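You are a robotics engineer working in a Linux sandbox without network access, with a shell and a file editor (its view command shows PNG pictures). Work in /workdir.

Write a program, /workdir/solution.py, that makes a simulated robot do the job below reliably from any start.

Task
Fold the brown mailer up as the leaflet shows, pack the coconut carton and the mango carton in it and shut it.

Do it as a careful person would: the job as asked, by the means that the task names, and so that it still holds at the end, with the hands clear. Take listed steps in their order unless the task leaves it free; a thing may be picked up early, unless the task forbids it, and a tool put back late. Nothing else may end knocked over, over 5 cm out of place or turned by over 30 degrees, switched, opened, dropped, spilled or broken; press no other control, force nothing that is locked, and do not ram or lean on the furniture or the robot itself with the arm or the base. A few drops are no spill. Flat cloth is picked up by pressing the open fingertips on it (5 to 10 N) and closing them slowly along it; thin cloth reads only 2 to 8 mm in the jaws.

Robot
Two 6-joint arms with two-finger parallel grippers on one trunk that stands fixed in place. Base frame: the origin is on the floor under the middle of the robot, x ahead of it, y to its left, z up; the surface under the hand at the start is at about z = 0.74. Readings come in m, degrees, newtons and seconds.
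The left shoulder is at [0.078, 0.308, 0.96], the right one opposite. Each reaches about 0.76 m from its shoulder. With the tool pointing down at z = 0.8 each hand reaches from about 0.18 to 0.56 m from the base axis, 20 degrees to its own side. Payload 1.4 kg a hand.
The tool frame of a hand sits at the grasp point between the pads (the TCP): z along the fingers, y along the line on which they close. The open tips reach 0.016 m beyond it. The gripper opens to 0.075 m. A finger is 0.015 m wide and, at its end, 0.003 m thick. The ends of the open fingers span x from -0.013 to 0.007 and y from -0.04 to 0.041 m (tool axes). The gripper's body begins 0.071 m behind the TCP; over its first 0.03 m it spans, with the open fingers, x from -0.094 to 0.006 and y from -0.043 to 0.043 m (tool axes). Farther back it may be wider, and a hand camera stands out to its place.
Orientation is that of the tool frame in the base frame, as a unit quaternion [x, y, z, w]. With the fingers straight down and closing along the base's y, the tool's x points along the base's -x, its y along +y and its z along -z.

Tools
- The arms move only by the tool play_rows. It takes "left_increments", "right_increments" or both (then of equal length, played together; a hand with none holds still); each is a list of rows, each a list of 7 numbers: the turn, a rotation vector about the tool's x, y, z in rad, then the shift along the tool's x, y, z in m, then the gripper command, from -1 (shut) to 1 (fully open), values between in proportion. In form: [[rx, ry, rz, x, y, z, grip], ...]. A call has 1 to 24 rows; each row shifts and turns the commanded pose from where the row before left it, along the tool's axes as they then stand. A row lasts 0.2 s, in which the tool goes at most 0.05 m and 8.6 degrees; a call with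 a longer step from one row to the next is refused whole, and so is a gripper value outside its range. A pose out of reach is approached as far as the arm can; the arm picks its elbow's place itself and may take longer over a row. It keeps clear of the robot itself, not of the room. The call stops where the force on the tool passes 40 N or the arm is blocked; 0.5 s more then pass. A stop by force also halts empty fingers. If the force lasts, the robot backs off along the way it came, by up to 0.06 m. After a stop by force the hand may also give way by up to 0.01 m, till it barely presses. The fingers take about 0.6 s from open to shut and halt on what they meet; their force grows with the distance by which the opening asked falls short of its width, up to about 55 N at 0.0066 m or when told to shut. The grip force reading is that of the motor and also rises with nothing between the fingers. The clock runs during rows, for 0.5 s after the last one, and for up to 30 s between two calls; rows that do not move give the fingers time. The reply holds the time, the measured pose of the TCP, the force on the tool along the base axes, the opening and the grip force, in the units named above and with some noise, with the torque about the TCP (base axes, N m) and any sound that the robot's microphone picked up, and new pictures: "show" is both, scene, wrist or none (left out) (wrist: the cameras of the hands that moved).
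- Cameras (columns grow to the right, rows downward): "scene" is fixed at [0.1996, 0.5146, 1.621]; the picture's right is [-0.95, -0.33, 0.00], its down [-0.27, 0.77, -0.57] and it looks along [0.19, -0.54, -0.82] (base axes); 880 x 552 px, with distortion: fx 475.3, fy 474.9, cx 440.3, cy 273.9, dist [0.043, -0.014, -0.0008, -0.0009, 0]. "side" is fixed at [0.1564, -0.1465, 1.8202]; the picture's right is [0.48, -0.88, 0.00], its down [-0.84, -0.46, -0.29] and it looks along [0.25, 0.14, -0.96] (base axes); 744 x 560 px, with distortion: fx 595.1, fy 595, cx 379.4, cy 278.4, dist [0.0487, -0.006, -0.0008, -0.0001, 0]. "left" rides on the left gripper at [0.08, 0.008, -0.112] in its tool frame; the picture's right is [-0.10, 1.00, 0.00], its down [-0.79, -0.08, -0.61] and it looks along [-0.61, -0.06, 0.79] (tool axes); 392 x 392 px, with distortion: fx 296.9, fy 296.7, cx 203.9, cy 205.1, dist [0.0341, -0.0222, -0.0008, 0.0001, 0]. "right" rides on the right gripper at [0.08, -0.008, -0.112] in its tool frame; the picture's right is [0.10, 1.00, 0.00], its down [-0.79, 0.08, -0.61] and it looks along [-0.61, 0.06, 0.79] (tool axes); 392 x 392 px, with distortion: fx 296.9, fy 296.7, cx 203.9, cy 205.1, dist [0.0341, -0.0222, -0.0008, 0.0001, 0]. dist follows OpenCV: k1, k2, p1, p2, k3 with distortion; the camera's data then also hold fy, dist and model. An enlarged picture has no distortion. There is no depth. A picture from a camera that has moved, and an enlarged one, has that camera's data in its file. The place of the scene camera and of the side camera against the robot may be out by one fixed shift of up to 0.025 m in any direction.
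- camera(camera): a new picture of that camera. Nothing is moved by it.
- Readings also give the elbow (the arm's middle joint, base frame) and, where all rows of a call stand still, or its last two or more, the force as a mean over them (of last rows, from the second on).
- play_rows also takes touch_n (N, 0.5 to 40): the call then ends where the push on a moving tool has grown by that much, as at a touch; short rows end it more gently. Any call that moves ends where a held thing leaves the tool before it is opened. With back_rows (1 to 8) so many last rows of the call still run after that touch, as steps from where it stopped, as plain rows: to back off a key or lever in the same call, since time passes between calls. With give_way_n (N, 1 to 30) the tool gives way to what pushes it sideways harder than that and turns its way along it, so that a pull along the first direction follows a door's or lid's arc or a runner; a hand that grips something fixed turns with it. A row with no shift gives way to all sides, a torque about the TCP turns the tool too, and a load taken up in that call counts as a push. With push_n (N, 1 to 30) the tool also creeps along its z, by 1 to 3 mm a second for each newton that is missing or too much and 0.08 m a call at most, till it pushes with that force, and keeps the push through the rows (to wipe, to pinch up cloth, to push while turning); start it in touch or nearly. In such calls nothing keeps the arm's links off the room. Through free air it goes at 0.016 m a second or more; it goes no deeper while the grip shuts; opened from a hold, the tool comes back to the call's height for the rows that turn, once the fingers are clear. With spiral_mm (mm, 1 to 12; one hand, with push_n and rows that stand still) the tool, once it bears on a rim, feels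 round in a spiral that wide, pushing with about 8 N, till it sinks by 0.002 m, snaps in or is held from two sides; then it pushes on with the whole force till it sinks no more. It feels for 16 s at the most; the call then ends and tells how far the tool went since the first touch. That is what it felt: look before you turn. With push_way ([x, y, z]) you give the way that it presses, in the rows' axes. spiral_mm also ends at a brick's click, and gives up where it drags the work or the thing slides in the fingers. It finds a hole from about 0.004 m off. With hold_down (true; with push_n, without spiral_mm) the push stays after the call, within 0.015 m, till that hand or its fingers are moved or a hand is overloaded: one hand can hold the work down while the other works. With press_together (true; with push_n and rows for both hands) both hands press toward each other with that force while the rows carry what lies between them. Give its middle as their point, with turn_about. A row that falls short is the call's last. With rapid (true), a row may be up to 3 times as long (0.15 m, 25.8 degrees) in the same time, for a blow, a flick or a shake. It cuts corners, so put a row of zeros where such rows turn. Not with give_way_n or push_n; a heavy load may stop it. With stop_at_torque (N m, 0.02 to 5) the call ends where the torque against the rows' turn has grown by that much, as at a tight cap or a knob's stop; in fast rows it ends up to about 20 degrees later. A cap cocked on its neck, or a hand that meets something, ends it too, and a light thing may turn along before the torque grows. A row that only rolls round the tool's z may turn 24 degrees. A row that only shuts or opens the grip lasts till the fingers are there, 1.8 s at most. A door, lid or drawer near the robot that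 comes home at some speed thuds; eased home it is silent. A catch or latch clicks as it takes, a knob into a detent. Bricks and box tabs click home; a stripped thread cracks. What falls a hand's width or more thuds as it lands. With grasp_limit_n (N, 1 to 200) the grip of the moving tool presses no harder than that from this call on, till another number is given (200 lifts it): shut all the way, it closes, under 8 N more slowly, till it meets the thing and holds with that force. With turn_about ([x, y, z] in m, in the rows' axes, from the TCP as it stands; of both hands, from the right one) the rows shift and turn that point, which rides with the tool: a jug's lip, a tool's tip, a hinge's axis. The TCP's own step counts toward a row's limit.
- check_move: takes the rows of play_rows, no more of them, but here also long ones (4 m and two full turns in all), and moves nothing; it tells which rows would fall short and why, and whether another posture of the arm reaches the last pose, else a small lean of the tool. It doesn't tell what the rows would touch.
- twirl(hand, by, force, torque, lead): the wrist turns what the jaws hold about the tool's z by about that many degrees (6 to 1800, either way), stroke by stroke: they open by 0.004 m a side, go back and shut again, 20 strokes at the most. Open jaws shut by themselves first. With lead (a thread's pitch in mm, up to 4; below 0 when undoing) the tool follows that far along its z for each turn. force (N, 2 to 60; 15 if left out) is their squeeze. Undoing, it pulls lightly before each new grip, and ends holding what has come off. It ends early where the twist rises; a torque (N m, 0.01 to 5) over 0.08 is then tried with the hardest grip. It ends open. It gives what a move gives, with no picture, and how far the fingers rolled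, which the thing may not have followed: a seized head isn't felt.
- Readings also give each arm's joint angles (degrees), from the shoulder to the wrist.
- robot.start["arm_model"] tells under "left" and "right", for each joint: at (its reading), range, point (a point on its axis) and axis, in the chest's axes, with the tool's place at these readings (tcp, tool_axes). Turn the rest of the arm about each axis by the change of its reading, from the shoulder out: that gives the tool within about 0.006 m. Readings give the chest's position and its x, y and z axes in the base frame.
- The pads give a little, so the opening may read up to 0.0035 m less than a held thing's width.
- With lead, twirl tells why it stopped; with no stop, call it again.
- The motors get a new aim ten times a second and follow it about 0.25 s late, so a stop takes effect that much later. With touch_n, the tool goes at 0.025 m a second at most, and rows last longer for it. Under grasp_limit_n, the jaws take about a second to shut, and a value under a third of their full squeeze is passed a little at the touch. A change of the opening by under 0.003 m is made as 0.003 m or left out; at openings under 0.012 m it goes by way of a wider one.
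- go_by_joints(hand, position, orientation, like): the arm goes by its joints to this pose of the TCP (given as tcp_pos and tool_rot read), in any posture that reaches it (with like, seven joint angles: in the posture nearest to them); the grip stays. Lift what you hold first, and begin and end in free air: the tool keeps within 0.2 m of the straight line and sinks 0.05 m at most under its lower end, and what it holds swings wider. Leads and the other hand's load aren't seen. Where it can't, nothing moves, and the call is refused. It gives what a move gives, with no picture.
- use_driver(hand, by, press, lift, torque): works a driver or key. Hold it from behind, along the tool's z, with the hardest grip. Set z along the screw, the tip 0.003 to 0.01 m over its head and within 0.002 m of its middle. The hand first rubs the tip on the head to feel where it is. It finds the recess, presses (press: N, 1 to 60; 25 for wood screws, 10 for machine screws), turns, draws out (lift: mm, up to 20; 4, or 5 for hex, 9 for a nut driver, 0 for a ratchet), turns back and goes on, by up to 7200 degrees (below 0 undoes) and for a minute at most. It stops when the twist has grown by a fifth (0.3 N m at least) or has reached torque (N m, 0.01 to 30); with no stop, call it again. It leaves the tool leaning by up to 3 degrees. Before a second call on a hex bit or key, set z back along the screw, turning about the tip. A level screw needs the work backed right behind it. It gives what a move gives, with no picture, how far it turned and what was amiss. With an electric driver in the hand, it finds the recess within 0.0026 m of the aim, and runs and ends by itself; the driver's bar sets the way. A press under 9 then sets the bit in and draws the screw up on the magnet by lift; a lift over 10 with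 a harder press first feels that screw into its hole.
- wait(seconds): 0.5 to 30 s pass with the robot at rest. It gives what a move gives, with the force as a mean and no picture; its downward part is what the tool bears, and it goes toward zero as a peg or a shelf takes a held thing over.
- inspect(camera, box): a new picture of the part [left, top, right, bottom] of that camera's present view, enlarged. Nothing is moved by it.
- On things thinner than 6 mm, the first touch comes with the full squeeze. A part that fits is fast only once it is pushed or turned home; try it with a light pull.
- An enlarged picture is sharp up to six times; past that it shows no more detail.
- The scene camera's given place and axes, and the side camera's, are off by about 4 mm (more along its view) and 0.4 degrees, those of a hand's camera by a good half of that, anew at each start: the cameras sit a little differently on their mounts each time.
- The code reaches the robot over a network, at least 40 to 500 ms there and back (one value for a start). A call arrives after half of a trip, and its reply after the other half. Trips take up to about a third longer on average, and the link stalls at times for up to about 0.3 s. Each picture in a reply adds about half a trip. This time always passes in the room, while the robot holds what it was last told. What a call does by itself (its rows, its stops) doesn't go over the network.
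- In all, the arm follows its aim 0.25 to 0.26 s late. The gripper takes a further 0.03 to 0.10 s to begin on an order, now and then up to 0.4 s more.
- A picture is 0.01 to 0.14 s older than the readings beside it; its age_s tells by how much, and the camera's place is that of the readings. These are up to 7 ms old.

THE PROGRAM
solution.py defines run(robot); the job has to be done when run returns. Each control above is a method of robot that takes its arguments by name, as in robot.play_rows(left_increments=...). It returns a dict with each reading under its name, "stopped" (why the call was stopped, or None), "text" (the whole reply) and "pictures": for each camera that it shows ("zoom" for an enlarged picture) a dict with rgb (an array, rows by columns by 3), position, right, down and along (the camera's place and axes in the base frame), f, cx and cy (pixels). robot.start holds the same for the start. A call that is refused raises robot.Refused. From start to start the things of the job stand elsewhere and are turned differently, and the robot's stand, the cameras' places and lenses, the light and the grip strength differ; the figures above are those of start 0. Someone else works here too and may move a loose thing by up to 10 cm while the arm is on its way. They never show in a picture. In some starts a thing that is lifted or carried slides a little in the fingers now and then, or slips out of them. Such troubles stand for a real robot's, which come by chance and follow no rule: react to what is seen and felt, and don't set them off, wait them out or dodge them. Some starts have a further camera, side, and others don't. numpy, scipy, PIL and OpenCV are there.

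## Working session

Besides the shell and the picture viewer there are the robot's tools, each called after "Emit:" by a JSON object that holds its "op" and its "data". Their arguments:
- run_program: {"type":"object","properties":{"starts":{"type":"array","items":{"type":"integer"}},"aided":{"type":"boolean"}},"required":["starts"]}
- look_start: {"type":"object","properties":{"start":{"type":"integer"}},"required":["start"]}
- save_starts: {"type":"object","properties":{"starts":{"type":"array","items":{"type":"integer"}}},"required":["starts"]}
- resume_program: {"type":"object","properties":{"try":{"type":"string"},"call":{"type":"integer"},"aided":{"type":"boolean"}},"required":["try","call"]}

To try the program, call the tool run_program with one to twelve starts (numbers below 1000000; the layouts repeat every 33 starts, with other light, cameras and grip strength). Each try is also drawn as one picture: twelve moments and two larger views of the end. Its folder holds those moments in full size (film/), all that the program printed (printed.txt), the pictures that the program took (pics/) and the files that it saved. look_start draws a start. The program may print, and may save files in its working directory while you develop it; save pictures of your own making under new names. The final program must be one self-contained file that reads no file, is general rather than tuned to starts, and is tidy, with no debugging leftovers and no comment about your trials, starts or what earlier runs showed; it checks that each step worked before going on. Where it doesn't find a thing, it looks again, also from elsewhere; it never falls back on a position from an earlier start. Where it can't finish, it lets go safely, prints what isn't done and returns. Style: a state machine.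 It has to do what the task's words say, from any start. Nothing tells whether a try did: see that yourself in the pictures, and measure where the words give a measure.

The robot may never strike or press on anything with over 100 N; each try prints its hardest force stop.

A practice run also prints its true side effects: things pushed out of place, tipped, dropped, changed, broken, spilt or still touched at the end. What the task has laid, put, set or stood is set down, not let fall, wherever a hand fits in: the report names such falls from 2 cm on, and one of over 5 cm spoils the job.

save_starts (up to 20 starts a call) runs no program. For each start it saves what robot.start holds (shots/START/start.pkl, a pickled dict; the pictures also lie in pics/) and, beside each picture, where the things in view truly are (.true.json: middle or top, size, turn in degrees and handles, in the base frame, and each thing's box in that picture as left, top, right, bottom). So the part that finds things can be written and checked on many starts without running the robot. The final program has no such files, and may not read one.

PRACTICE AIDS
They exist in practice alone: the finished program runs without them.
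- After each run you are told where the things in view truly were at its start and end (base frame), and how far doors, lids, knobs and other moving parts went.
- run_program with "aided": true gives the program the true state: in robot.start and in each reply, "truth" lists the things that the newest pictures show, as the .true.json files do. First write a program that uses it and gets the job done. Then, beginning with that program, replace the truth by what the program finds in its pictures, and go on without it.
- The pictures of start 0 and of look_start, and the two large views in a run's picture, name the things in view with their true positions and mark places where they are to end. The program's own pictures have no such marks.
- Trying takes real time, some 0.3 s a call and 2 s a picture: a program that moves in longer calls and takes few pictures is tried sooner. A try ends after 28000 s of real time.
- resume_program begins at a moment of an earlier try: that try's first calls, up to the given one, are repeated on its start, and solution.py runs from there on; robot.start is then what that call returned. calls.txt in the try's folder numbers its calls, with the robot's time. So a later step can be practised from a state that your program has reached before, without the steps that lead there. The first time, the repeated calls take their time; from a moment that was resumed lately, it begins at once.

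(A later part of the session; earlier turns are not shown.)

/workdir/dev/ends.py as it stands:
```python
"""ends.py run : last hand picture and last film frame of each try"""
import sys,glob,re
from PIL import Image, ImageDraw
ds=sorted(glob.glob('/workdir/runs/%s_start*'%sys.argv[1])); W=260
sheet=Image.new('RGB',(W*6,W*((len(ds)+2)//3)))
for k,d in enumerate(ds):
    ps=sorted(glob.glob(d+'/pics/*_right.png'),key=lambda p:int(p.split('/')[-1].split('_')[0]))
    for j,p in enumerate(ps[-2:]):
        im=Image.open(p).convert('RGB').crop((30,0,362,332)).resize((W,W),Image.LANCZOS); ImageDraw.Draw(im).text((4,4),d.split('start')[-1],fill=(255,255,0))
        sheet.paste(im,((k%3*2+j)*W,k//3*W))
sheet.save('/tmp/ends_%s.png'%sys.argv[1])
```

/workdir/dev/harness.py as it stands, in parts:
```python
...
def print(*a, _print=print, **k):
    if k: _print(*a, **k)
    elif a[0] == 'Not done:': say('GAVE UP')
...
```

Emit:
{"op": "run_program", "data": {"starts": [14296,611815,208119,277809,652792,874087,934287,430260,380719,364034,774900,619980]}}

```text
start 14296: the program ran to its end; ended at 1518 s after 727 calls; force stops 0; side effects: none; picture: runs/109_start14296/film.png
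truly, at the start (base frame, m): brown mailer middle [0.46, 0.078, 0.741], turned -126.0 degrees; coconut carton middle [0.615, 0.327, 0.75], turned -119.0 degrees; brown mailer inside top [0.463, 0.075, 0.743], turned -126.0 degrees; mango carton middle [0.648, -0.316, 0.75], turned -136.0 degrees; brown mailer left front ear middle [0.459, 0.222, 0.741], turned to -0.0 degrees (shut 90.0, open 0.0)
truly, at the end (base frame, m): brown mailer middle [0.376, -0.002, 0.741], turned -89.0 degrees; coconut carton middle [0.369, 0.003, 0.753], turned 89.0 degrees; brown mailer inside top [0.38, -0.001, 0.743], turned -89.0 degrees; mango carton middle [0.372, -0.006, 0.774], turned -87.0 degrees
truly, parts that move: brown mailer left front ear turns from 90 (shut) to 0 (open) degrees: -0 at the start, -48.8 to 149.9 on the way, 89.5 at the end; brown mailer front wall turns from 90 (shut) to 0 (open) degrees: 0 at the start, 0 to 152.1 on the way, 89.3 at the end; brown mailer left outer wall turns from 90 (shut) to 0 (open) degrees: -0 at the start, -0 to 90.4 on the way, 89.6 at the end; brown mailer left wall top turns from 90 (shut) to 0 (open) degrees: 0 at the start, -0.1 to 98.1 on the way, 89.9 at the end; brown mailer left inner wall turns from 90 (shut) to 0 (open) degrees: 0 at the start, 0 to 109.6 on the way, 89.4 at the end; brown mailer left back ear turns from 90 (shut) to 0 (open) degrees: 0 at the start, 0 to 148.9 on the way, 89.5 at the end; brown mailer right front ear turns from 90 (shut) to 0 (open) degrees: -0 at the start, -48.9 to 150.3 on the way, 89.5 at the end; brown mailer back wall turns from 90 (shut) to 0 (open) degrees: -0 at the start, -0 to 91.2 on the way, 91 at the end
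lay out the blank: the coconut carton isn't in the hand

start 611815: the program ran to its end; ended at 1457 s after 709 calls; force stops 0; side effects: none; picture: runs/109_start611815/film.png
truly, at the start (base frame, m): brown mailer middle [0.379, 0.0, 0.741], turned 139.0 degrees; coconut carton middle [0.505, 0.393, 0.75], turned -143.0 degrees; brown mailer inside top [0.376, -0.003, 0.743], turned 139.0 degrees; mango carton middle [0.468, -0.224, 0.75], turned 41.0 degrees; brown mailer right front ear middle [0.35, 0.141, 0.741], turned to -0.0 degrees (shut 90.0, open 0.0); brown mailer right inner wall middle [0.233, 0.129, 0.741], turned to 0.0 degrees (shut 90.0, open 0.0); brown mailer right wall top middle [0.259, 0.106, 0.741], turned to 0.0 degrees (shut 90.0, open 0.0); brown mailer right outer wall middle [0.285, 0.083, 0.741], turned to -0.0 degrees (shut 90.0, open 0.0); brown mailer right back ear middle [0.235, 0.011, 0.741], turned to 0.0 degrees (shut 90.0, open 0.0); brown mailer front wall middle [0.437, 0.066, 0.741], turned to 0.0 degrees (shut 90.0, open 0.0); brown mailer left lid wing middle [0.342, -0.2, 0.741], turned to 0.0 degrees (shut 90.0, open 0.0); brown mailer tuck flap middle [0.209, -0.193, 0.741], turned to -0.0 degrees (shut 90.0, open 0.0); brown mailer back wall middle [0.321, -0.066, 0.741], turned to -0.0 degrees (shut 90.0, open 0.0); brown mailer right lid wing middle [0.184, -0.061, 0.741], turned to 0.0 degrees (shut 90.0, open 0.0); brown mailer lid middle [0.264, -0.131, 0.741], turned to -0.0 degrees (shut 90.0, open 0.0); brown mailer left front ear middle [0.522, -0.011, 0.741], turned to -0.0 degrees (shut 90.0, open 0.0)
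truly, at the end (base frame, m): brown mailer middle [0.388, -0.005, 0.741], turned -89.0 degrees; coconut carton middle [0.381, -0.002, 0.753], turned 87.0 degrees; brown mailer inside top [0.392, -0.004, 0.743], turned -89.0 degrees; mango carton middle [0.384, -0.004, 0.774], turned 93.0 degrees
truly, parts that move: brown mailer right front ear turns from 90 (shut) to 0 (open) degrees: -0 at the start, -47.3 to 151.8 on the way, 89.5 at the end; brown mailer right inner wall turns from 90 (shut) to 0 (open) degrees: 0 at the start, 0 to 109.3 on the way, 90.4 at the end; brown mailer right wall top turns from 90 (shut) to 0 (open) degrees: 0 at the start, -0.1 to 99.3 on the way, 88.9 at the end; brown mailer right outer wall turns from 90 (shut) to 0 (open) degrees: -0 at the start, -0 to 90.4 on the way, 89.6 at the end; brown mailer right back ear turns from 90 (shut) to 0 (open) degrees: 0 at the start, 0 to 153.4 on the way, 89.5 at the end; brown mailer front wall turns from 90 (shut) to 0 (open) degrees: 0 at the start, 0 to 151.7 on the way, 89.3 at the end; brown mailer left lid wing turns from 90 (shut) to 0 (open) degrees: 0 at the start, 0 to 157.2 on the way, 92.8 at the end; brown mailer tuck flap turns from 90 (shut) to 0 (open) degrees: -0 at the start, -0.9 to 119.2 on the way, 89.2 at the end

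start 208119: the program ran to its end; ended at 1412 s after 698 calls; force stops 0; side effects: none; picture: runs/109_start208119/film.png
truly, at the start (base frame, m): brown mailer middle [0.45, 0.111, 0.741], turned -179.0 degrees; coconut carton middle [0.434, 0.392, 0.75], turned 65.0 degrees; brown mailer inside top [0.45, 0.107, 0.743], turned -179.0 degrees; mango carton middle [0.397, -0.295, 0.75], turned -126.0 degrees; brown mailer right front ear middle [0.334, 0.196, 0.741], turned to -0.0 degrees (shut 90.0, open 0.0); brown mailer right outer wall middle [0.325, 0.109, 0.741], turned to -0.0 degrees (shut 90.0, open 0.0); brown mailer front wall middle [0.449, 0.199, 0.741], turned to 0.0 degrees (shut 90.0, open 0.0); brown mailer right wall top middle [0.29, 0.108, 0.741], turned to 0.0 degrees (shut 90.0, open 0.0); brown mailer right inner wall middle [0.256, 0.108, 0.741], turned to 0.0 degrees (shut 90.0, open 0.0); brown mailer right back ear middle [0.336, 0.023, 0.741], turned to 0.0 degrees (shut 90.0, open 0.0); brown mailer back wall middle [0.451, 0.023, 0.741], turned to -0.0 degrees (shut 90.0, open 0.0); brown mailer left front ear middle [0.564, 0.199, 0.741], turned to -0.0 degrees (shut 90.0, open 0.0); brown mailer left outer wall middle [0.575, 0.113, 0.741], turned to -0.0 degrees (shut 90.0, open 0.0); brown mailer right lid wing middle [0.347, -0.065, 0.741], turned to 0.0 degrees (shut 90.0, open 0.0); brown mailer left wall top middle [0.61, 0.114, 0.741], turned to 0.0 degrees (shut 90.0, open 0.0); brown mailer left back ear middle [0.566, 0.026, 0.741], turned to 0.0 degrees (shut 90.0, open 0.0)
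truly, at the end (base frame, m): brown mailer middle [0.401, -0.008, 0.741], turned -90.0 degrees; coconut carton middle [0.394, -0.007, 0.753], turned -95.0 degrees; brown mailer inside top [0.405, -0.008, 0.743], turned -90.0 degrees; mango carton middle [0.398, -0.007, 0.774], turned -88.0 degrees
truly, parts that move: brown mailer right front ear turns from 90 (shut) to 0 (open) degrees: -0 at the start, -45.1 to 151.2 on the way, 89.5 at the end; brown mailer right outer wall turns from 90 (shut) to 0 (open) degrees: -0 at the start, -0 to 90.4 on the way, 89.6 at the end; brown mailer front wall turns from 90 (shut) to 0 (open) degrees: 0 at the start, 0 to 151 on the way, 89.3 at the end; brown mailer right wall top turns from 90 (shut) to 0 (open) degrees: 0 at the start, -0.1 to 98.5 on the way, 88.5 at the end; brown mailer right inner wall turns from 90 (shut) to 0 (open) degrees: 0 at the start, 0 to 109.1 on the way, 90.8 at the end; brown mailer right back ear turns from 90 (shut) to 0 (open) degrees: 0 at the start, 0 to 151.1 on the way, 89.5 at the end; brown mailer back wall turns from 90 (shut) to 0 (open) degrees: -0 at the start, -0 to 91.2 on the way, 91 at the end; brown mailer left front ear turns from 90 (shut) to 0 (open) degrees: -0 at the start, -44.9 to 152.1 on the way, 89.5 at the end

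start 277809: the program ran to its end; ended at 1385 s after 705 calls; force stops 0; side effects: none; picture: runs/109_start277809/film.png
truly, at the start (base frame, m): brown mailer middle [0.457, -0.008, 0.741], turned -36.0 degrees; coconut carton middle [0.318, 0.358, 0.75], turned 64.0 degrees; brown mailer inside top [0.46, -0.005, 0.743], turned -36.0 degrees; mango carton middle [0.378, -0.278, 0.75], turned 22.0 degrees; brown mailer left inner wall middle [0.3, 0.106, 0.741], turned to 0.0 degrees (shut 90.0, open 0.0); brown mailer left wall top middle [0.328, 0.086, 0.741], turned to 0.0 degrees (shut 90.0, open 0.0); brown mailer left outer wall middle [0.356, 0.065, 0.741], turned to -0.0 degrees (shut 90.0, open 0.0); brown mailer left back ear middle [0.415, 0.13, 0.741], turned to 0.0 degrees (shut 90.0, open 0.0); brown mailer left front ear middle [0.313, -0.011, 0.741], turned to -0.0 degrees (shut 90.0, open 0.0); brown mailer left lid wing middle [0.474, 0.195, 0.741], turned to 0.0 degrees (shut 90.0, open 0.0); brown mailer back wall middle [0.509, 0.064, 0.741], turned to -0.0 degrees (shut 90.0, open 0.0); brown mailer front wall middle [0.406, -0.079, 0.741], turned to 0.0 degrees (shut 90.0, open 0.0); brown mailer lid middle [0.559, 0.134, 0.741], turned to -0.0 degrees (shut 90.0, open 0.0); brown mailer right front ear middle [0.5, -0.145, 0.741], turned to -0.0 degrees (shut 90.0, open 0.0); brown mailer tuck flap middle [0.608, 0.201, 0.741], turned to -0.0 degrees (shut 90.0, open 0.0); brown mailer right back ear middle [0.601, -0.005, 0.741], turned to 0.0 degrees (shut 90.0, open 0.0)
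truly, at the end (base frame, m): brown mailer middle [0.387, 0.008, 0.741], turned -88.0 degrees; coconut carton middle [0.383, 0.008, 0.753], turned -90.0 degrees; brown mailer inside top [0.391, 0.008, 0.743], turned -88.0 degrees; mango carton middle [0.382, 0.008, 0.774], turned 94.0 degrees
truly, parts that move: brown mailer left inner wall turns from 90 (shut) to 0 (open) degrees: 0 at the start, 0 to 109.4 on the way, 90.1 at the end; brown mailer left wall top turns from 90 (shut) to 0 (open) degrees: 0 at the start, -0.1 to 99.1 on the way, 89.2 at the end; brown mailer left outer wall turns from 90 (shut) to 0 (open) degrees: -0 at the start, -0 to 90.4 on the way, 89.6 at the end; brown mailer left back ear turns from 90 (shut) to 0 (open) degrees: 0 at the start, 0 to 148.7 on the way, 89.5 at the end; brown mailer left front ear turns from 90 (shut) to 0 (open) degrees: -0 at the start, -40.5 to 153.7 on the way, 89.5 at the end; brown mailer left lid wing turns from 90 (shut) to 0 (open) degrees: 0 at the start, 0 to 157.1 on the way, 89 at the end; brown mailer back wall turns from 90 (shut) to 0 (open) degrees: -0 at the start, -0 to 91.2 on the way, 91 at the end; brown mailer front wall turns from 90 (shut) to 0 (open) degrees: 0 at the start, -0.1 to 150 on the way, 89.3 at the end

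start 652792: the program ran to its end; ended at 1570 s after 790 calls; force stops 3, the hardest at 40 N; side effects: none; picture: runs/109_start652792/film.png
truly, at the start (base frame, m): brown mailer middle [0.546, 0.188, 0.741], turned 150.0 degrees; coconut carton middle [0.398, 0.433, 0.75], turned -154.0 degrees; brown mailer inside top [0.544, 0.184, 0.743], turned 150.0 degrees; mango carton middle [0.638, -0.178, 0.75], turned 101.0 degrees; brown mailer right inner wall middle [0.378, 0.286, 0.741], turned to 0.0 degrees (shut 90.0, open 0.0); brown mailer right wall top middle [0.408, 0.268, 0.741], turned to 0.0 degrees (shut 90.0, open 0.0); brown mailer right outer wall middle [0.438, 0.251, 0.741], turned to -0.0 degrees (shut 90.0, open 0.0); brown mailer right front ear middle [0.49, 0.32, 0.741], turned to -0.0 degrees (shut 90.0, open 0.0); brown mailer right back ear middle [0.403, 0.171, 0.741], turned to 0.0 degrees (shut 90.0, open 0.0); brown mailer right lid wing middle [0.367, 0.09, 0.741], turned to 0.0 degrees (shut 90.0, open 0.0); brown mailer front wall middle [0.59, 0.263, 0.741], turned to 0.0 degrees (shut 90.0, open 0.0); brown mailer back wall middle [0.501, 0.112, 0.741], turned to -0.0 degrees (shut 90.0, open 0.0); brown mailer lid middle [0.458, 0.037, 0.741], turned to -0.0 degrees (shut 90.0, open 0.0); brown mailer tuck flap middle [0.416, -0.034, 0.741], turned to -0.0 degrees (shut 90.0, open 0.0); brown mailer left front ear middle [0.689, 0.204, 0.741], turned to -0.0 degrees (shut 90.0, open 0.0); brown mailer left back ear middle [0.601, 0.055, 0.741], turned to 0.0 degrees (shut 90.0, open 0.0)
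truly, at the end (base frame, m): brown mailer middle [0.383, 0.009, 0.741], turned -81.0 degrees; coconut carton middle [0.381, 0.012, 0.753], turned 99.0 degrees; brown mailer inside top [0.387, 0.01, 0.743], turned -81.0 degrees; mango carton middle [0.371, 0.0, 0.774], turned -79.0 degrees
truly, parts that move: brown mailer right inner wall turns from 90 (shut) to 0 (open) degrees: 0 at the start, 0 to 109.7 on the way, 89.9 at the end; brown mailer right wall top turns from 90 (shut) to 0 (open) degrees: 0 at the start, 0 to 98.2 on the way, 89.4 at the end; brown mailer right outer wall turns from 90 (shut) to 0 (open) degrees: -0 at the start, -0.3 to 90.4 on the way, 89.6 at the end; brown mailer right front ear turns from 90 (shut) to 0 (open) degrees: -0 at the start, -35.4 to 153.4 on the way, 89.5 at the end; brown mailer right back ear turns from 90 (shut) to 0 (open) degrees: 0 at the start, 0 to 151.4 on the way, 89.5 at the end; brown mailer right lid wing turns from 90 (shut) to 0 (open) degrees: 0 at the start, 0 to 157.8 on the way, 93.2 at the end; brown mailer front wall turns from 90 (shut) to 0 (open) degrees: 0 at the start, 0 to 148.6 on the way, 89.3 at the end; brown mailer back wall turns from 90 (shut) to 0 (open) degrees: -0 at the start, -0 to 91.2 on the way, 91 at the end
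lay out the blank: the mango carton isn't in the hand
bend the front wall: stopped in row 7 (left hand): the force on the tool passed its limit at 40 N 
bend the front wall: stopped in row 6 (left hand): the force on the tool passed its limit at 40 N 
bend the front wall: stopped in row 6 (left hand): the force on the tool passed its limit at 40 N

start 874087: the program ran to its end; ended at 1523 s after 726 calls; force stops 1, the hardest at 40 N; side effects: none; picture: runs/109_start874087/film.png
truly, at the start (base frame, m): brown mailer middle [0.381, -0.052, 0.741], turned 122.0 degrees; coconut carton middle [0.45, 0.292, 0.75], turned -111.0 degrees; brown mailer inside top [0.378, -0.054, 0.743], turned 122.0 degrees; mango carton middle [0.532, -0.333, 0.75], turned 126.0 degrees; brown mailer left lid wing middle [0.287, -0.233, 0.741], turned to 0.0 degrees (shut 90.0, open 0.0); brown mailer right inner wall middle [0.28, 0.113, 0.741], turned to 0.0 degrees (shut 90.0, open 0.0); brown mailer left back ear middle [0.368, -0.196, 0.741], turned to 0.0 degrees (shut 90.0, open 0.0); brown mailer right wall top middle [0.298, 0.084, 0.741], turned to 0.0 degrees (shut 90.0, open 0.0); brown mailer left inner wall middle [0.483, -0.218, 0.741], turned to 0.0 degrees (shut 90.0, open 0.0); brown mailer right front ear middle [0.395, 0.091, 0.741], turned to -0.0 degrees (shut 90.0, open 0.0); brown mailer tuck flap middle [0.162, -0.187, 0.741], turned to -0.0 degrees (shut 90.0, open 0.0); brown mailer left wall top middle [0.465, -0.189, 0.741], turned to 0.0 degrees (shut 90.0, open 0.0)
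truly, at the end (base frame, m): brown mailer middle [0.392, -0.002, 0.741], turned -89.0 degrees; coconut carton middle [0.386, -0.002, 0.753], turned 89.0 degrees; brown mailer inside top [0.396, -0.002, 0.743], turned -89.0 degrees; mango carton middle [0.386, 0.0, 0.774], turned -86.0 degrees
truly, parts that move: brown mailer left lid wing turns from 90 (shut) to 0 (open) degrees: 0 at the start, 0 to 155.5 on the way, 90 at the end; brown mailer right inner wall turns from 90 (shut) to 0 (open) degrees: 0 at the start, 0 to 109.4 on the way, 89.3 at the end; brown mailer left back ear turns from 90 (shut) to 0 (open) degrees: 0 at the start, 0 to 149 on the way, 89.5 at the end; brown mailer right wall top turns from 90 (shut) to 0 (open) degrees: 0 at the start, -0.1 to 99.1 on the way, 90 at the end; brown mailer left inner wall turns from 90 (shut) to 0 (open) degrees: 0 at the start, 0 to 109.3 on the way, 89 at the end; brown mailer right front ear turns from 90 (shut) to 0 (open) degrees: -0 at the start, -51 to 155.7 on the way, 89.5 at the end; brown mailer tuck flap turns from 90 (shut) to 0 (open) degrees: -0 at the start, -0.7 to 120.7 on the way, 89.7 at the end; brown mailer left wall top turns from 90 (shut) to 0 (open) degrees: 0 at the start, -0.1 to 98.1 on the way, 90.3 at the end
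bend the front wall: stopped in row 2 (left hand): the force on the tool passed its limit at 40 N

start 934287: the program ran to its end; ended at 1596 s after 662 calls; force stops 0; side effects: none; picture: runs/109_start934287/film.png
truly, at the start (base frame, m): brown mailer middle [0.435, -0.103, 0.741], turned -103.0 degrees; coconut carton middle [0.568, 0.305, 0.75], turned -93.0 degrees; brown mailer inside top [0.439, -0.104, 0.743], turned -103.0 degrees; mango carton middle [0.524, -0.441, 0.75], turned -131.0 degrees; brown mailer right front ear middle [0.324, -0.194, 0.741], turned to -0.0 degrees (shut 90.0, open 0.0); brown mailer front wall middle [0.35, -0.082, 0.741], turned to 0.0 degrees (shut 90.0, open 0.0); brown mailer right outer wall middle [0.406, -0.224, 0.741], turned to -0.0 degrees (shut 90.0, open 0.0); brown mailer right wall top middle [0.398, -0.258, 0.741], turned to 0.0 degrees (shut 90.0, open 0.0); brown mailer right inner wall middle [0.39, -0.292, 0.741], turned to 0.0 degrees (shut 90.0, open 0.0); brown mailer right back ear middle [0.493, -0.235, 0.741], turned to 0.0 degrees (shut 90.0, open 0.0); brown mailer left front ear middle [0.377, 0.029, 0.741], turned to -0.0 degrees (shut 90.0, open 0.0); brown mailer back wall middle [0.521, -0.123, 0.741], turned to -0.0 degrees (shut 90.0, open 0.0); brown mailer left outer wall middle [0.464, 0.019, 0.741], turned to -0.0 degrees (shut 90.0, open 0.0); brown mailer left wall top middle [0.472, 0.053, 0.741], turned to 0.0 degrees (shut 90.0, open 0.0); brown mailer right lid wing middle [0.581, -0.246, 0.741], turned to 0.0 degrees (shut 90.0, open 0.0); brown mailer left back ear middle [0.546, -0.011, 0.741], turned to 0.0 degrees (shut 90.0, open 0.0)
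truly, at the end (base frame, m): brown mailer middle [0.377, -0.006, 0.741], turned -88.0 degrees; coconut carton middle [0.373, -0.001, 0.753], turned -90.0 degrees; brown mailer inside top [0.381, -0.005, 0.743], turned -88.0 degrees; mango carton middle [0.376, -0.001, 0.774], turned -87.0 degrees
truly, parts that move: brown mailer right front ear turns from 90 (shut) to 0 (open) degrees: -0 at the start, -44.8 to 151.9 on the way, 89.5 at the end; brown mailer front wall turns from 90 (shut) to 0 (open) degrees: 0 at the start, 0 to 151 on the way, 89.3 at the end; brown mailer right outer wall turns from 90 (shut) to 0 (open) degrees: -0 at the start, -0 to 90.4 on the way, 89.6 at the end; brown mailer right wall top turns from 90 (shut) to 0 (open) degrees: 0 at the start, -0.1 to 99.1 on the way, 89.5 at the end; brown mailer right inner wall turns from 90 (shut) to 0 (open) degrees: 0 at the start, 0 to 109.3 on the way, 89.8 at the end; brown mailer right back ear turns from 90 (shut) to 0 (open) degrees: 0 at the start, 0 to 150.7 on the way, 89.5 at the end; brown mailer left front ear turns from 90 (shut) to 0 (open) degrees: -0 at the start, -44.5 to 153.9 on the way, 89.5 at the end; brown mailer back wall turns from 90 (shut) to 0 (open) degrees: -0 at the start, -0 to 91.2 on the way, 91 at the end

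start 430260: the program ran to its end; ended at 1921 s after 751 calls; force stops 0; side effects: none; picture: runs/109_start430260/film.png
truly, at the start (base frame, m): brown mailer middle [0.478, 0.199, 0.741], turned 95.0 degrees; coconut carton middle [0.647, 0.502, 0.75], turned 132.0 degrees; brown mailer inside top [0.474, 0.198, 0.743], turned 95.0 degrees; mango carton middle [0.552, -0.139, 0.75], turned -28.0 degrees; brown mailer right lid wing middle [0.295, 0.289, 0.741], turned to 0.0 degrees (shut 90.0, open 0.0); brown mailer right back ear middle [0.382, 0.306, 0.741], turned to 0.0 degrees (shut 90.0, open 0.0); brown mailer right inner wall middle [0.461, 0.392, 0.741], turned to 0.0 degrees (shut 90.0, open 0.0); brown mailer right wall top middle [0.464, 0.358, 0.741], turned to 0.0 degrees (shut 90.0, open 0.0); brown mailer right outer wall middle [0.467, 0.323, 0.741], turned to -0.0 degrees (shut 90.0, open 0.0); brown mailer tuck flap middle [0.222, 0.177, 0.741], turned to -0.0 degrees (shut 90.0, open 0.0); brown mailer lid middle [0.304, 0.184, 0.741], turned to -0.0 degrees (shut 90.0, open 0.0)
truly, at the end (base frame, m): brown mailer middle [0.391, 0.001, 0.741], turned -90.0 degrees; coconut carton middle [0.385, 0.0, 0.753], turned 89.0 degrees; brown mailer inside top [0.395, 0.001, 0.743], turned -90.0 degrees; mango carton middle [0.385, 0.001, 0.774], turned 92.0 degrees
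truly, parts that move: brown mailer right lid wing turns from 90 (shut) to 0 (open) degrees: 0 at the start, 0 to 156.6 on the way, 92.9 at the end; brown mailer right back ear turns from 90 (shut) to 0 (open) degrees: 0 at the start, 0 to 151.5 on the way, 89.5 at the end; brown mailer right inner wall turns from 90 (shut) to 0 (open) degrees: 0 at the start, 0 to 109.2 on the way, 89.8 at the end; brown mailer right wall top turns from 90 (shut) to 0 (open) degrees: 0 at the start, -0.1 to 99.2 on the way, 89.5 at the end; brown mailer right outer wall turns from 90 (shut) to 0 (open) degrees: -0 at the start, -0 to 90.4 on the way, 89.6 at the end; brown mailer tuck flap turns from 90 (shut) to 0 (open) degrees: -0 at the start, -0.6 to 122.5 on the way, 90.7 at the end; brown mailer lid turns from 90 (shut) to 0 (open) degrees: -0 at the start, -19.3 to 89 on the way, 88.9 at the end; brown mailer back wall turns from 90 (shut) to 0 (open) degrees: -0 at the start, -0 to 91.2 on the way, 91 at the end

start 380719: the program ran to its end; ended at 1527 s after 731 calls; force stops 0; side effects: none; picture: runs/109_start380719/film.png
truly, at the start (base frame, m): brown mailer middle [0.518, -0.111, 0.741], turned 113.0 degrees; coconut carton middle [0.409, 0.196, 0.75], turned 2.0 degrees; brown mailer inside top [0.515, -0.112, 0.743], turned 113.0 degrees; mango carton middle [0.509, -0.38, 0.75], turned -157.0 degrees; brown mailer right lid wing middle [0.316, -0.081, 0.741], turned to 0.0 degrees (shut 90.0, open 0.0); brown mailer right back ear middle [0.394, -0.038, 0.741], turned to 0.0 degrees (shut 90.0, open 0.0); brown mailer right inner wall middle [0.443, 0.069, 0.741], turned to 0.0 degrees (shut 90.0, open 0.0); brown mailer right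 wall top middle [0.457, 0.037, 0.741], turned to 0.0 degrees (shut 90.0, open 0.0); brown mailer right outer wall middle [0.47, 0.005, 0.741], turned to -0.0 degrees (shut 90.0, open 0.0); brown mailer lid middle [0.358, -0.178, 0.741], turned to -0.0 degrees (shut 90.0, open 0.0); brown mailer back wall middle [0.437, -0.145, 0.741], turned to -0.0 degrees (shut 90.0, open 0.0); brown mailer tuck flap middle [0.281, -0.21, 0.741], turned to -0.0 degrees (shut 90.0, open 0.0); brown mailer right front ear middle [0.554, 0.029, 0.741], turned to -0.0 degrees (shut 90.0, open 0.0); brown mailer left lid wing middle [0.398, -0.275, 0.741], turned to 0.0 degrees (shut 90.0, open 0.0); brown mailer front wall middle [0.599, -0.077, 0.741], turned to 0.0 degrees (shut 90.0, open 0.0); brown mailer left back ear middle [0.483, -0.25, 0.741], turned to 0.0 degrees (shut 90.0, open 0.0)
truly, at the end (base frame, m): brown mailer middle [0.404, 0.004, 0.741], turned -88.0 degrees; coconut carton middle [0.398, 0.005, 0.753], turned -90.0 degrees; mango carton middle [0.396, 0.004, 0.774], turned -84.0 degrees
truly, parts that move: brown mailer right lid wing turns from 90 (shut) to 0 (open) degrees: 0 at the start, 0 to 159.8 on the way, 94.3 at the end; brown mailer right back ear turns from 90 (shut) to 0 (open) degrees: 0 at the start, 0 to 149.1 on the way, 89.5 at the end; brown mailer right inner wall turns from 90 (shut) to 0 (open) degrees: 0 at the start, 0 to 100.7 on the way, 88.9 at the end; brown mailer right wall top turns from 90 (shut) to 0 (open) degrees: 0 at the start, -0.1 to 98.7 on the way, 90.5 at the end; brown mailer right outer wall turns from 90 (shut) to 0 (open) degrees: -0 at the start, -0 to 90.4 on the way, 89.6 at the end; brown mailer lid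 turns from 90 (shut) to 0 (open) degrees: -0 at the start, -19.2 to 88.8 on the way, 88.8 at the end; brown mailer back wall turns from 90 (shut) to 0 (open) degrees: -0 at the start, -0 to 91.2 on the way, 91 at the end; brown mailer tuck flap turns from 90 (shut) to 0 (open) degrees: -0 at the start, -0.4 to 122.5 on the way, 90.9 at the end

start 364034: the program ran to its end; ended at 1516 s after 737 calls; force stops 0; side effects: none; picture: runs/109_start364034/film.png
truly, at the start (base frame, m): brown mailer middle [0.304, 0.026, 0.741], turned -53.0 degrees; coconut carton middle [0.354, 0.368, 0.75], turned -52.0 degrees; brown mailer inside top [0.307, 0.028, 0.743], turned -53.0 degrees; mango carton middle [0.318, -0.323, 0.75], turned -117.0 degrees; brown mailer right front ear middle [0.304, -0.118, 0.741], turned to -0.0 degrees (shut 90.0, open 0.0); brown mailer right outer wall middle [0.379, -0.074, 0.741], turned to -0.0 degrees (shut 90.0, open 0.0); brown mailer right wall top middle [0.4, -0.102, 0.741], turned to 0.0 degrees (shut 90.0, open 0.0); brown mailer left back ear middle [0.304, 0.17, 0.741], turned to 0.0 degrees (shut 90.0, open 0.0); brown mailer right inner wall middle [0.421, -0.129, 0.741], turned to 0.0 degrees (shut 90.0, open 0.0); brown mailer left outer wall middle [0.229, 0.126, 0.741], turned to -0.0 degrees (shut 90.0, open 0.0); brown mailer front wall middle [0.234, -0.027, 0.741], turned to 0.0 degrees (shut 90.0, open 0.0); brown mailer left wall top middle [0.208, 0.154, 0.741], turned to 0.0 degrees (shut 90.0, open 0.0); brown mailer left lid wing middle [0.381, 0.215, 0.741], turned to 0.0 degrees (shut 90.0, open 0.0); brown mailer back wall middle [0.375, 0.079, 0.741], turned to -0.0 degrees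 (shut 90.0, open 0.0); brown mailer left inner wall middle [0.187, 0.181, 0.741], turned to 0.0 degrees (shut 90.0, open 0.0); brown mailer right back ear middle [0.443, -0.014, 0.741], turned to 0.0 degrees (shut 90.0, open 0.0)
truly, at the end (base frame, m): brown mailer middle [0.386, -0.002, 0.741], turned -88.0 degrees; coconut carton middle [0.381, -0.001, 0.753], turned -89.0 degrees; mango carton middle [0.382, -0.004, 0.774], turned -85.0 degrees
truly, parts that move: brown mailer right front ear turns from 90 (shut) to 0 (open) degrees: -0 at the start, -59.3 to 151.3 on the way, 89.5 at the end; brown mailer right outer wall turns from 90 (shut) to 0 (open) degrees: -0 at the start, -0 to 90.4 on the way, 89.6 at the end; brown mailer right wall top turns from 90 (shut) to 0 (open) degrees: 0 at the start, -0.1 to 97.8 on the way, 91 at the end; brown mailer left back ear turns from 90 (shut) to 0 (open) degrees: 0 at the start, 0 to 151.9 on the way, 89.5 at the end; brown mailer right inner wall turns from 90 (shut) to 0 (open) degrees: 0 at the start, 0 to 110 on the way, 88.3 at the end; brown mailer left outer wall turns from 90 (shut) to 0 (open) degrees: -0 at the start, -0 to 90.5 on the way, 89.6 at the end; brown mailer front wall turns from 90 (shut) to 0 (open) degrees: 0 at the start, 0 to 155.2 on the way, 89.3 at the end; brown mailer left wall top turns from 90 (shut) to 0 (open) degrees: 0 at the start, -1.1 to 98.2 on the way, 88.6 at the end

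start 774900: the program ran to its end; ended at 1390 s after 654 calls; force stops 0; side effects: none; picture: runs/109_start774900/film.png
truly, at the start (base frame, m): brown mailer middle [0.391, 0.014, 0.741], turned -106.0 degrees; coconut carton middle [0.404, 0.347, 0.75], turned -43.0 degrees; brown mailer inside top [0.395, 0.013, 0.743], turned -106.0 degrees; mango carton middle [0.472, -0.351, 0.75], turned 148.0 degrees; brown mailer right inner wall middle [0.339, -0.173, 0.741], turned to 0.0 degrees (shut 90.0, open 0.0); brown mailer right wall top middle [0.348, -0.14, 0.741], turned to 0.0 degrees (shut 90.0, open 0.0); brown mailer right outer wall middle [0.358, -0.107, 0.741], turned to -0.0 degrees (shut 90.0, open 0.0); brown mailer right back ear middle [0.444, -0.12, 0.741], turned to 0.0 degrees (shut 90.0, open 0.0); brown mailer right front ear middle [0.277, -0.074, 0.741], turned to -0.0 degrees (shut 90.0, open 0.0); brown mailer right lid wing middle [0.531, -0.135, 0.741], turned to 0.0 degrees (shut 90.0, open 0.0); brown mailer back wall middle [0.476, -0.01, 0.741], turned to -0.0 degrees (shut 90.0, open 0.0); brown mailer front wall middle [0.307, 0.037, 0.741], turned to 0.0 degrees (shut 90.0, open 0.0); brown mailer lid middle [0.559, -0.033, 0.741], turned to -0.0 degrees (shut 90.0, open 0.0); brown mailer tuck flap middle [0.639, -0.055, 0.741], turned to -0.0 degrees (shut 90.0, open 0.0); brown mailer left back ear middle [0.506, 0.101, 0.741], turned to 0.0 degrees (shut 90.0, open 0.0); brown mailer left outer wall middle [0.425, 0.134, 0.741], turned to -0.0 degrees (shut 90.0, open 0.0)
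truly, at the end (base frame, m): brown mailer middle [0.401, -0.006, 0.741], turned -91.0 degrees; coconut carton middle [0.394, -0.007, 0.753], turned -96.0 degrees; brown mailer inside top [0.405, -0.007, 0.743], turned -91.0 degrees; mango carton middle [0.396, -0.005, 0.774], turned -88.0 degrees
truly, parts that move: brown mailer right inner wall turns from 90 (shut) to 0 (open) degrees: 0 at the start, 0 to 101 on the way, 89.1 at the end; brown mailer right wall top turns from 90 (shut) to 0 (open) degrees: 0 at the start, -0.1 to 98.9 on the way, 90.3 at the end; brown mailer right outer wall turns from 90 (shut) to 0 (open) degrees: -0 at the start, -0 to 90.4 on the way, 89.6 at the end; brown mailer right back ear turns from 90 (shut) to 0 (open) degrees: 0 at the start, 0 to 153.3 on the way, 89.5 at the end; brown mailer right front ear turns from 90 (shut) to 0 (open) degrees: -0 at the start, -48.7 to 155.5 on the way, 89.5 at the end; brown mailer right lid wing turns from 90 (shut) to 0 (open) degrees: 0 at the start, 0 to 156.9 on the way, 92.8 at the end; brown mailer back wall turns from 90 (shut) to 0 (open) degrees: -0 at the start, -0 to 91.2 on the way, 91 at the end; brown mailer front wall turns from 90 (shut) to 0 (open) degrees: 0 at the start, 0 to 152 on the way, 89.3 at the end

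start 619980: the program ran to its end; ended at 1407 s after 701 calls; force stops 0; side effects: none; picture: runs/109_start619980/film.png
truly, at the start (base frame, m): brown mailer middle [0.408, -0.022, 0.741], turned -123.0 degrees; coconut carton middle [0.403, 0.294, 0.75], turned 42.0 degrees; brown mailer inside top [0.412, -0.024, 0.743], turned -123.0 degrees; mango carton middle [0.476, -0.396, 0.75], turned 65.0 degrees; brown mailer front wall middle [0.335, 0.026, 0.741], turned to 0.0 degrees (shut 90.0, open 0.0); brown mailer left front ear middle [0.399, 0.121, 0.741], turned to -0.0 degrees (shut 90.0, open 0.0); brown mailer left outer wall middle [0.477, 0.082, 0.741], turned to -0.0 degrees (shut 90.0, open 0.0); brown mailer right front ear middle [0.273, -0.071, 0.741], turned to -0.0 degrees (shut 90.0, open 0.0); brown mailer left wall top middle [0.496, 0.111, 0.741], turned to 0.0 degrees (shut 90.0, open 0.0); brown mailer left inner wall middle [0.515, 0.14, 0.741], turned to 0.0 degrees (shut 90.0, open 0.0); brown mailer right outer wall middle [0.34, -0.127, 0.741], turned to -0.0 degrees (shut 90.0, open 0.0); brown mailer back wall middle [0.482, -0.071, 0.741], turned to -0.0 degrees (shut 90.0, open 0.0); brown mailer left back ear middle [0.544, 0.026, 0.741], turned to 0.0 degrees (shut 90.0, open 0.0); brown mailer right wall top middle [0.321, -0.156, 0.741], turned to 0.0 degrees (shut 90.0, open 0.0); brown mailer right back ear middle [0.418, -0.166, 0.741], turned to 0.0 degrees (shut 90.0, open 0.0); brown mailer right inner wall middle [0.302, -0.185, 0.741], turned to 0.0 degrees (shut 90.0, open 0.0)
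truly, at the end (base frame, m): brown mailer middle [0.401, -0.004, 0.741], turned -88.0 degrees; coconut carton middle [0.394, 0.001, 0.753], turned -91.0 degrees; brown mailer inside top [0.405, -0.004, 0.743], turned -88.0 degrees; mango carton middle [0.395, -0.003, 0.774], turned 94.0 degrees
truly, parts that move: brown mailer front wall turns from 90 (shut) to 0 (open) degrees: 0 at the start, 0 to 151.4 on the way, 89.3 at the end; brown mailer left front ear turns from 90 (shut) to 0 (open) degrees: -0 at the start, -46.1 to 152.5 on the way, 89.5 at the end; brown mailer left outer wall turns from 90 (shut) to 0 (open) degrees: -0 at the start, -0 to 90.4 on the way, 89.6 at the end; brown mailer right front ear turns from 90 (shut) to 0 (open) degrees: -0 at the start, -46.2 to 152.5 on the way, 89.5 at the end; brown mailer left wall top turns from 90 (shut) to 0 (open) degrees: 0 at the start, 0 to 98.8 on the way, 89.9 at the end; brown mailer left inner wall turns from 90 (shut) to 0 (open) degrees: 0 at the start, -0.3 to 109 on the way, 89.5 at the end; brown mailer right outer wall turns from 90 (shut) to 0 (open) degrees: -0 at the start, -0 to 90.4 on the way, 89.6 at the end; brown mailer back wall turns from 90 (shut) to 0 (open) degrees: -0 at the start, -0 to 91.2 on the way, 91 at the end
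```

```bash
cd /workdir && cmp solution.py /tmp/solution_109.py && python dev/ends.py 109; ls -la /tmp/ends_109.png
```

```text
-rw-r--r-- 1 agent agent 2101052 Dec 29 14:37 /tmp/ends_109.png
```

View /tmp/ends_109.png

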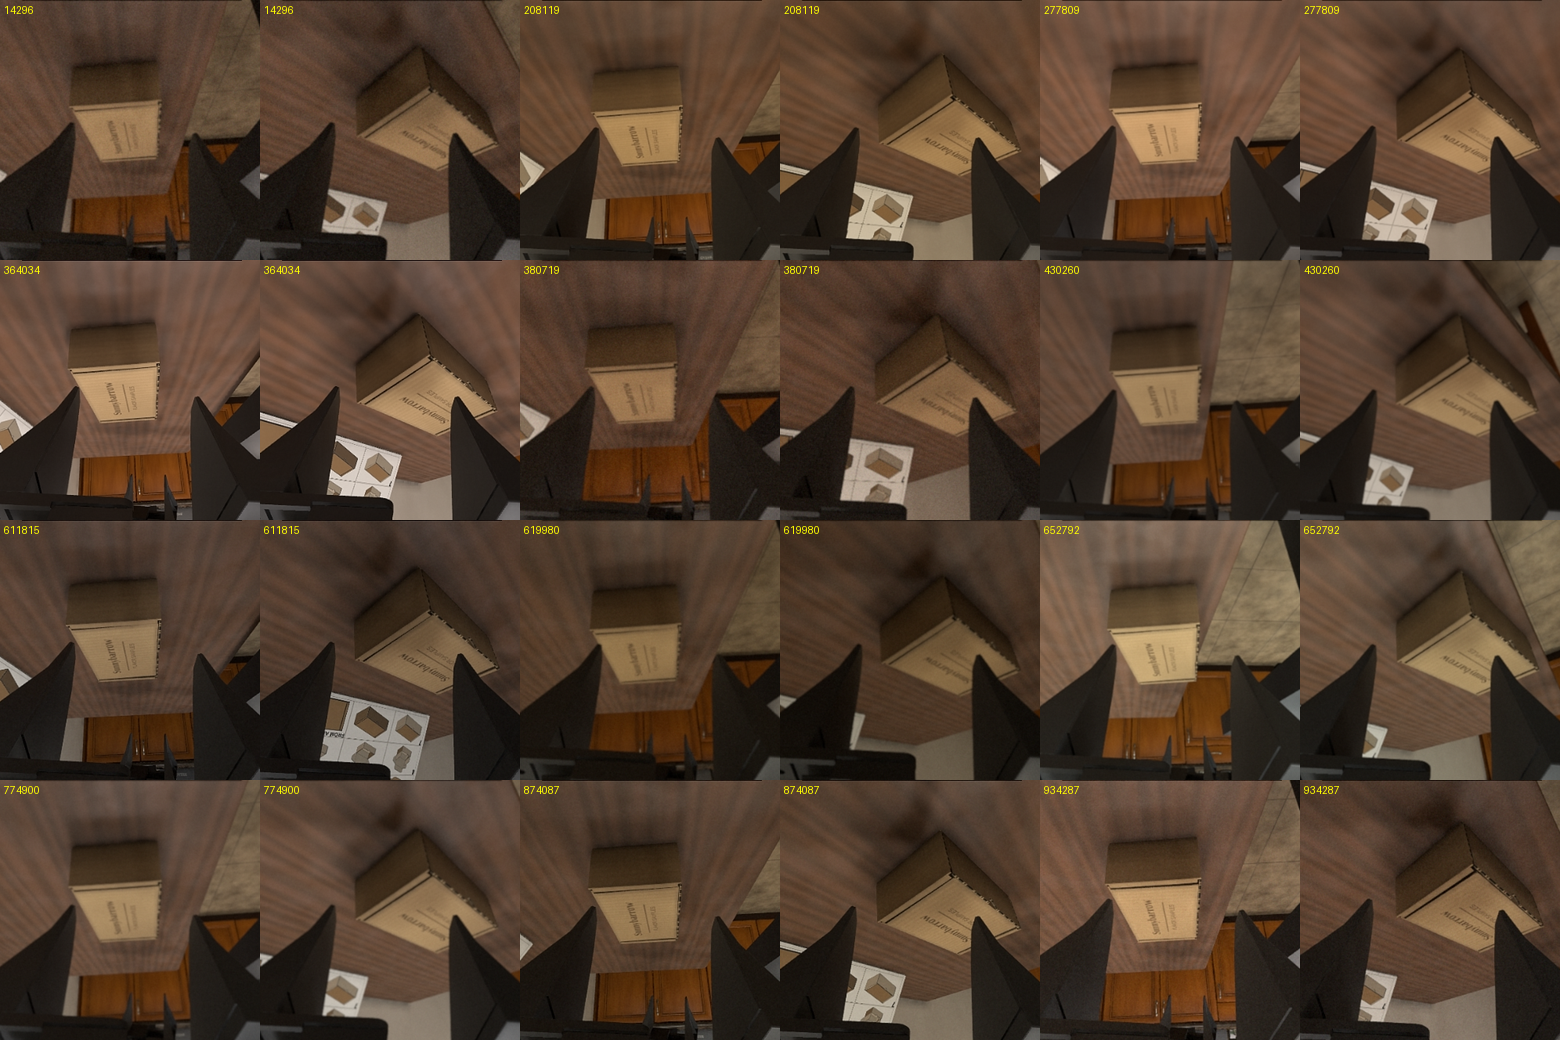

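```bash
cd /workdir && cmp solution.py /tmp/solution_109.py && echo same && wc -l solution.py src/*.py && python -c "import ast;ast.parse(open('solution.py').read());print('ok')" && grep -n "open(\|imwrite\|truth\|pickle\|np.save\|np.load" solution.py | head -20
```

```text
same
  2257 solution.py
   443 src/a_base.py
   559 src/b_see.py
   166 src/c_fold.py
   429 src/d_bench.py
   660 src/e_job.py
  4514 total
ok
```

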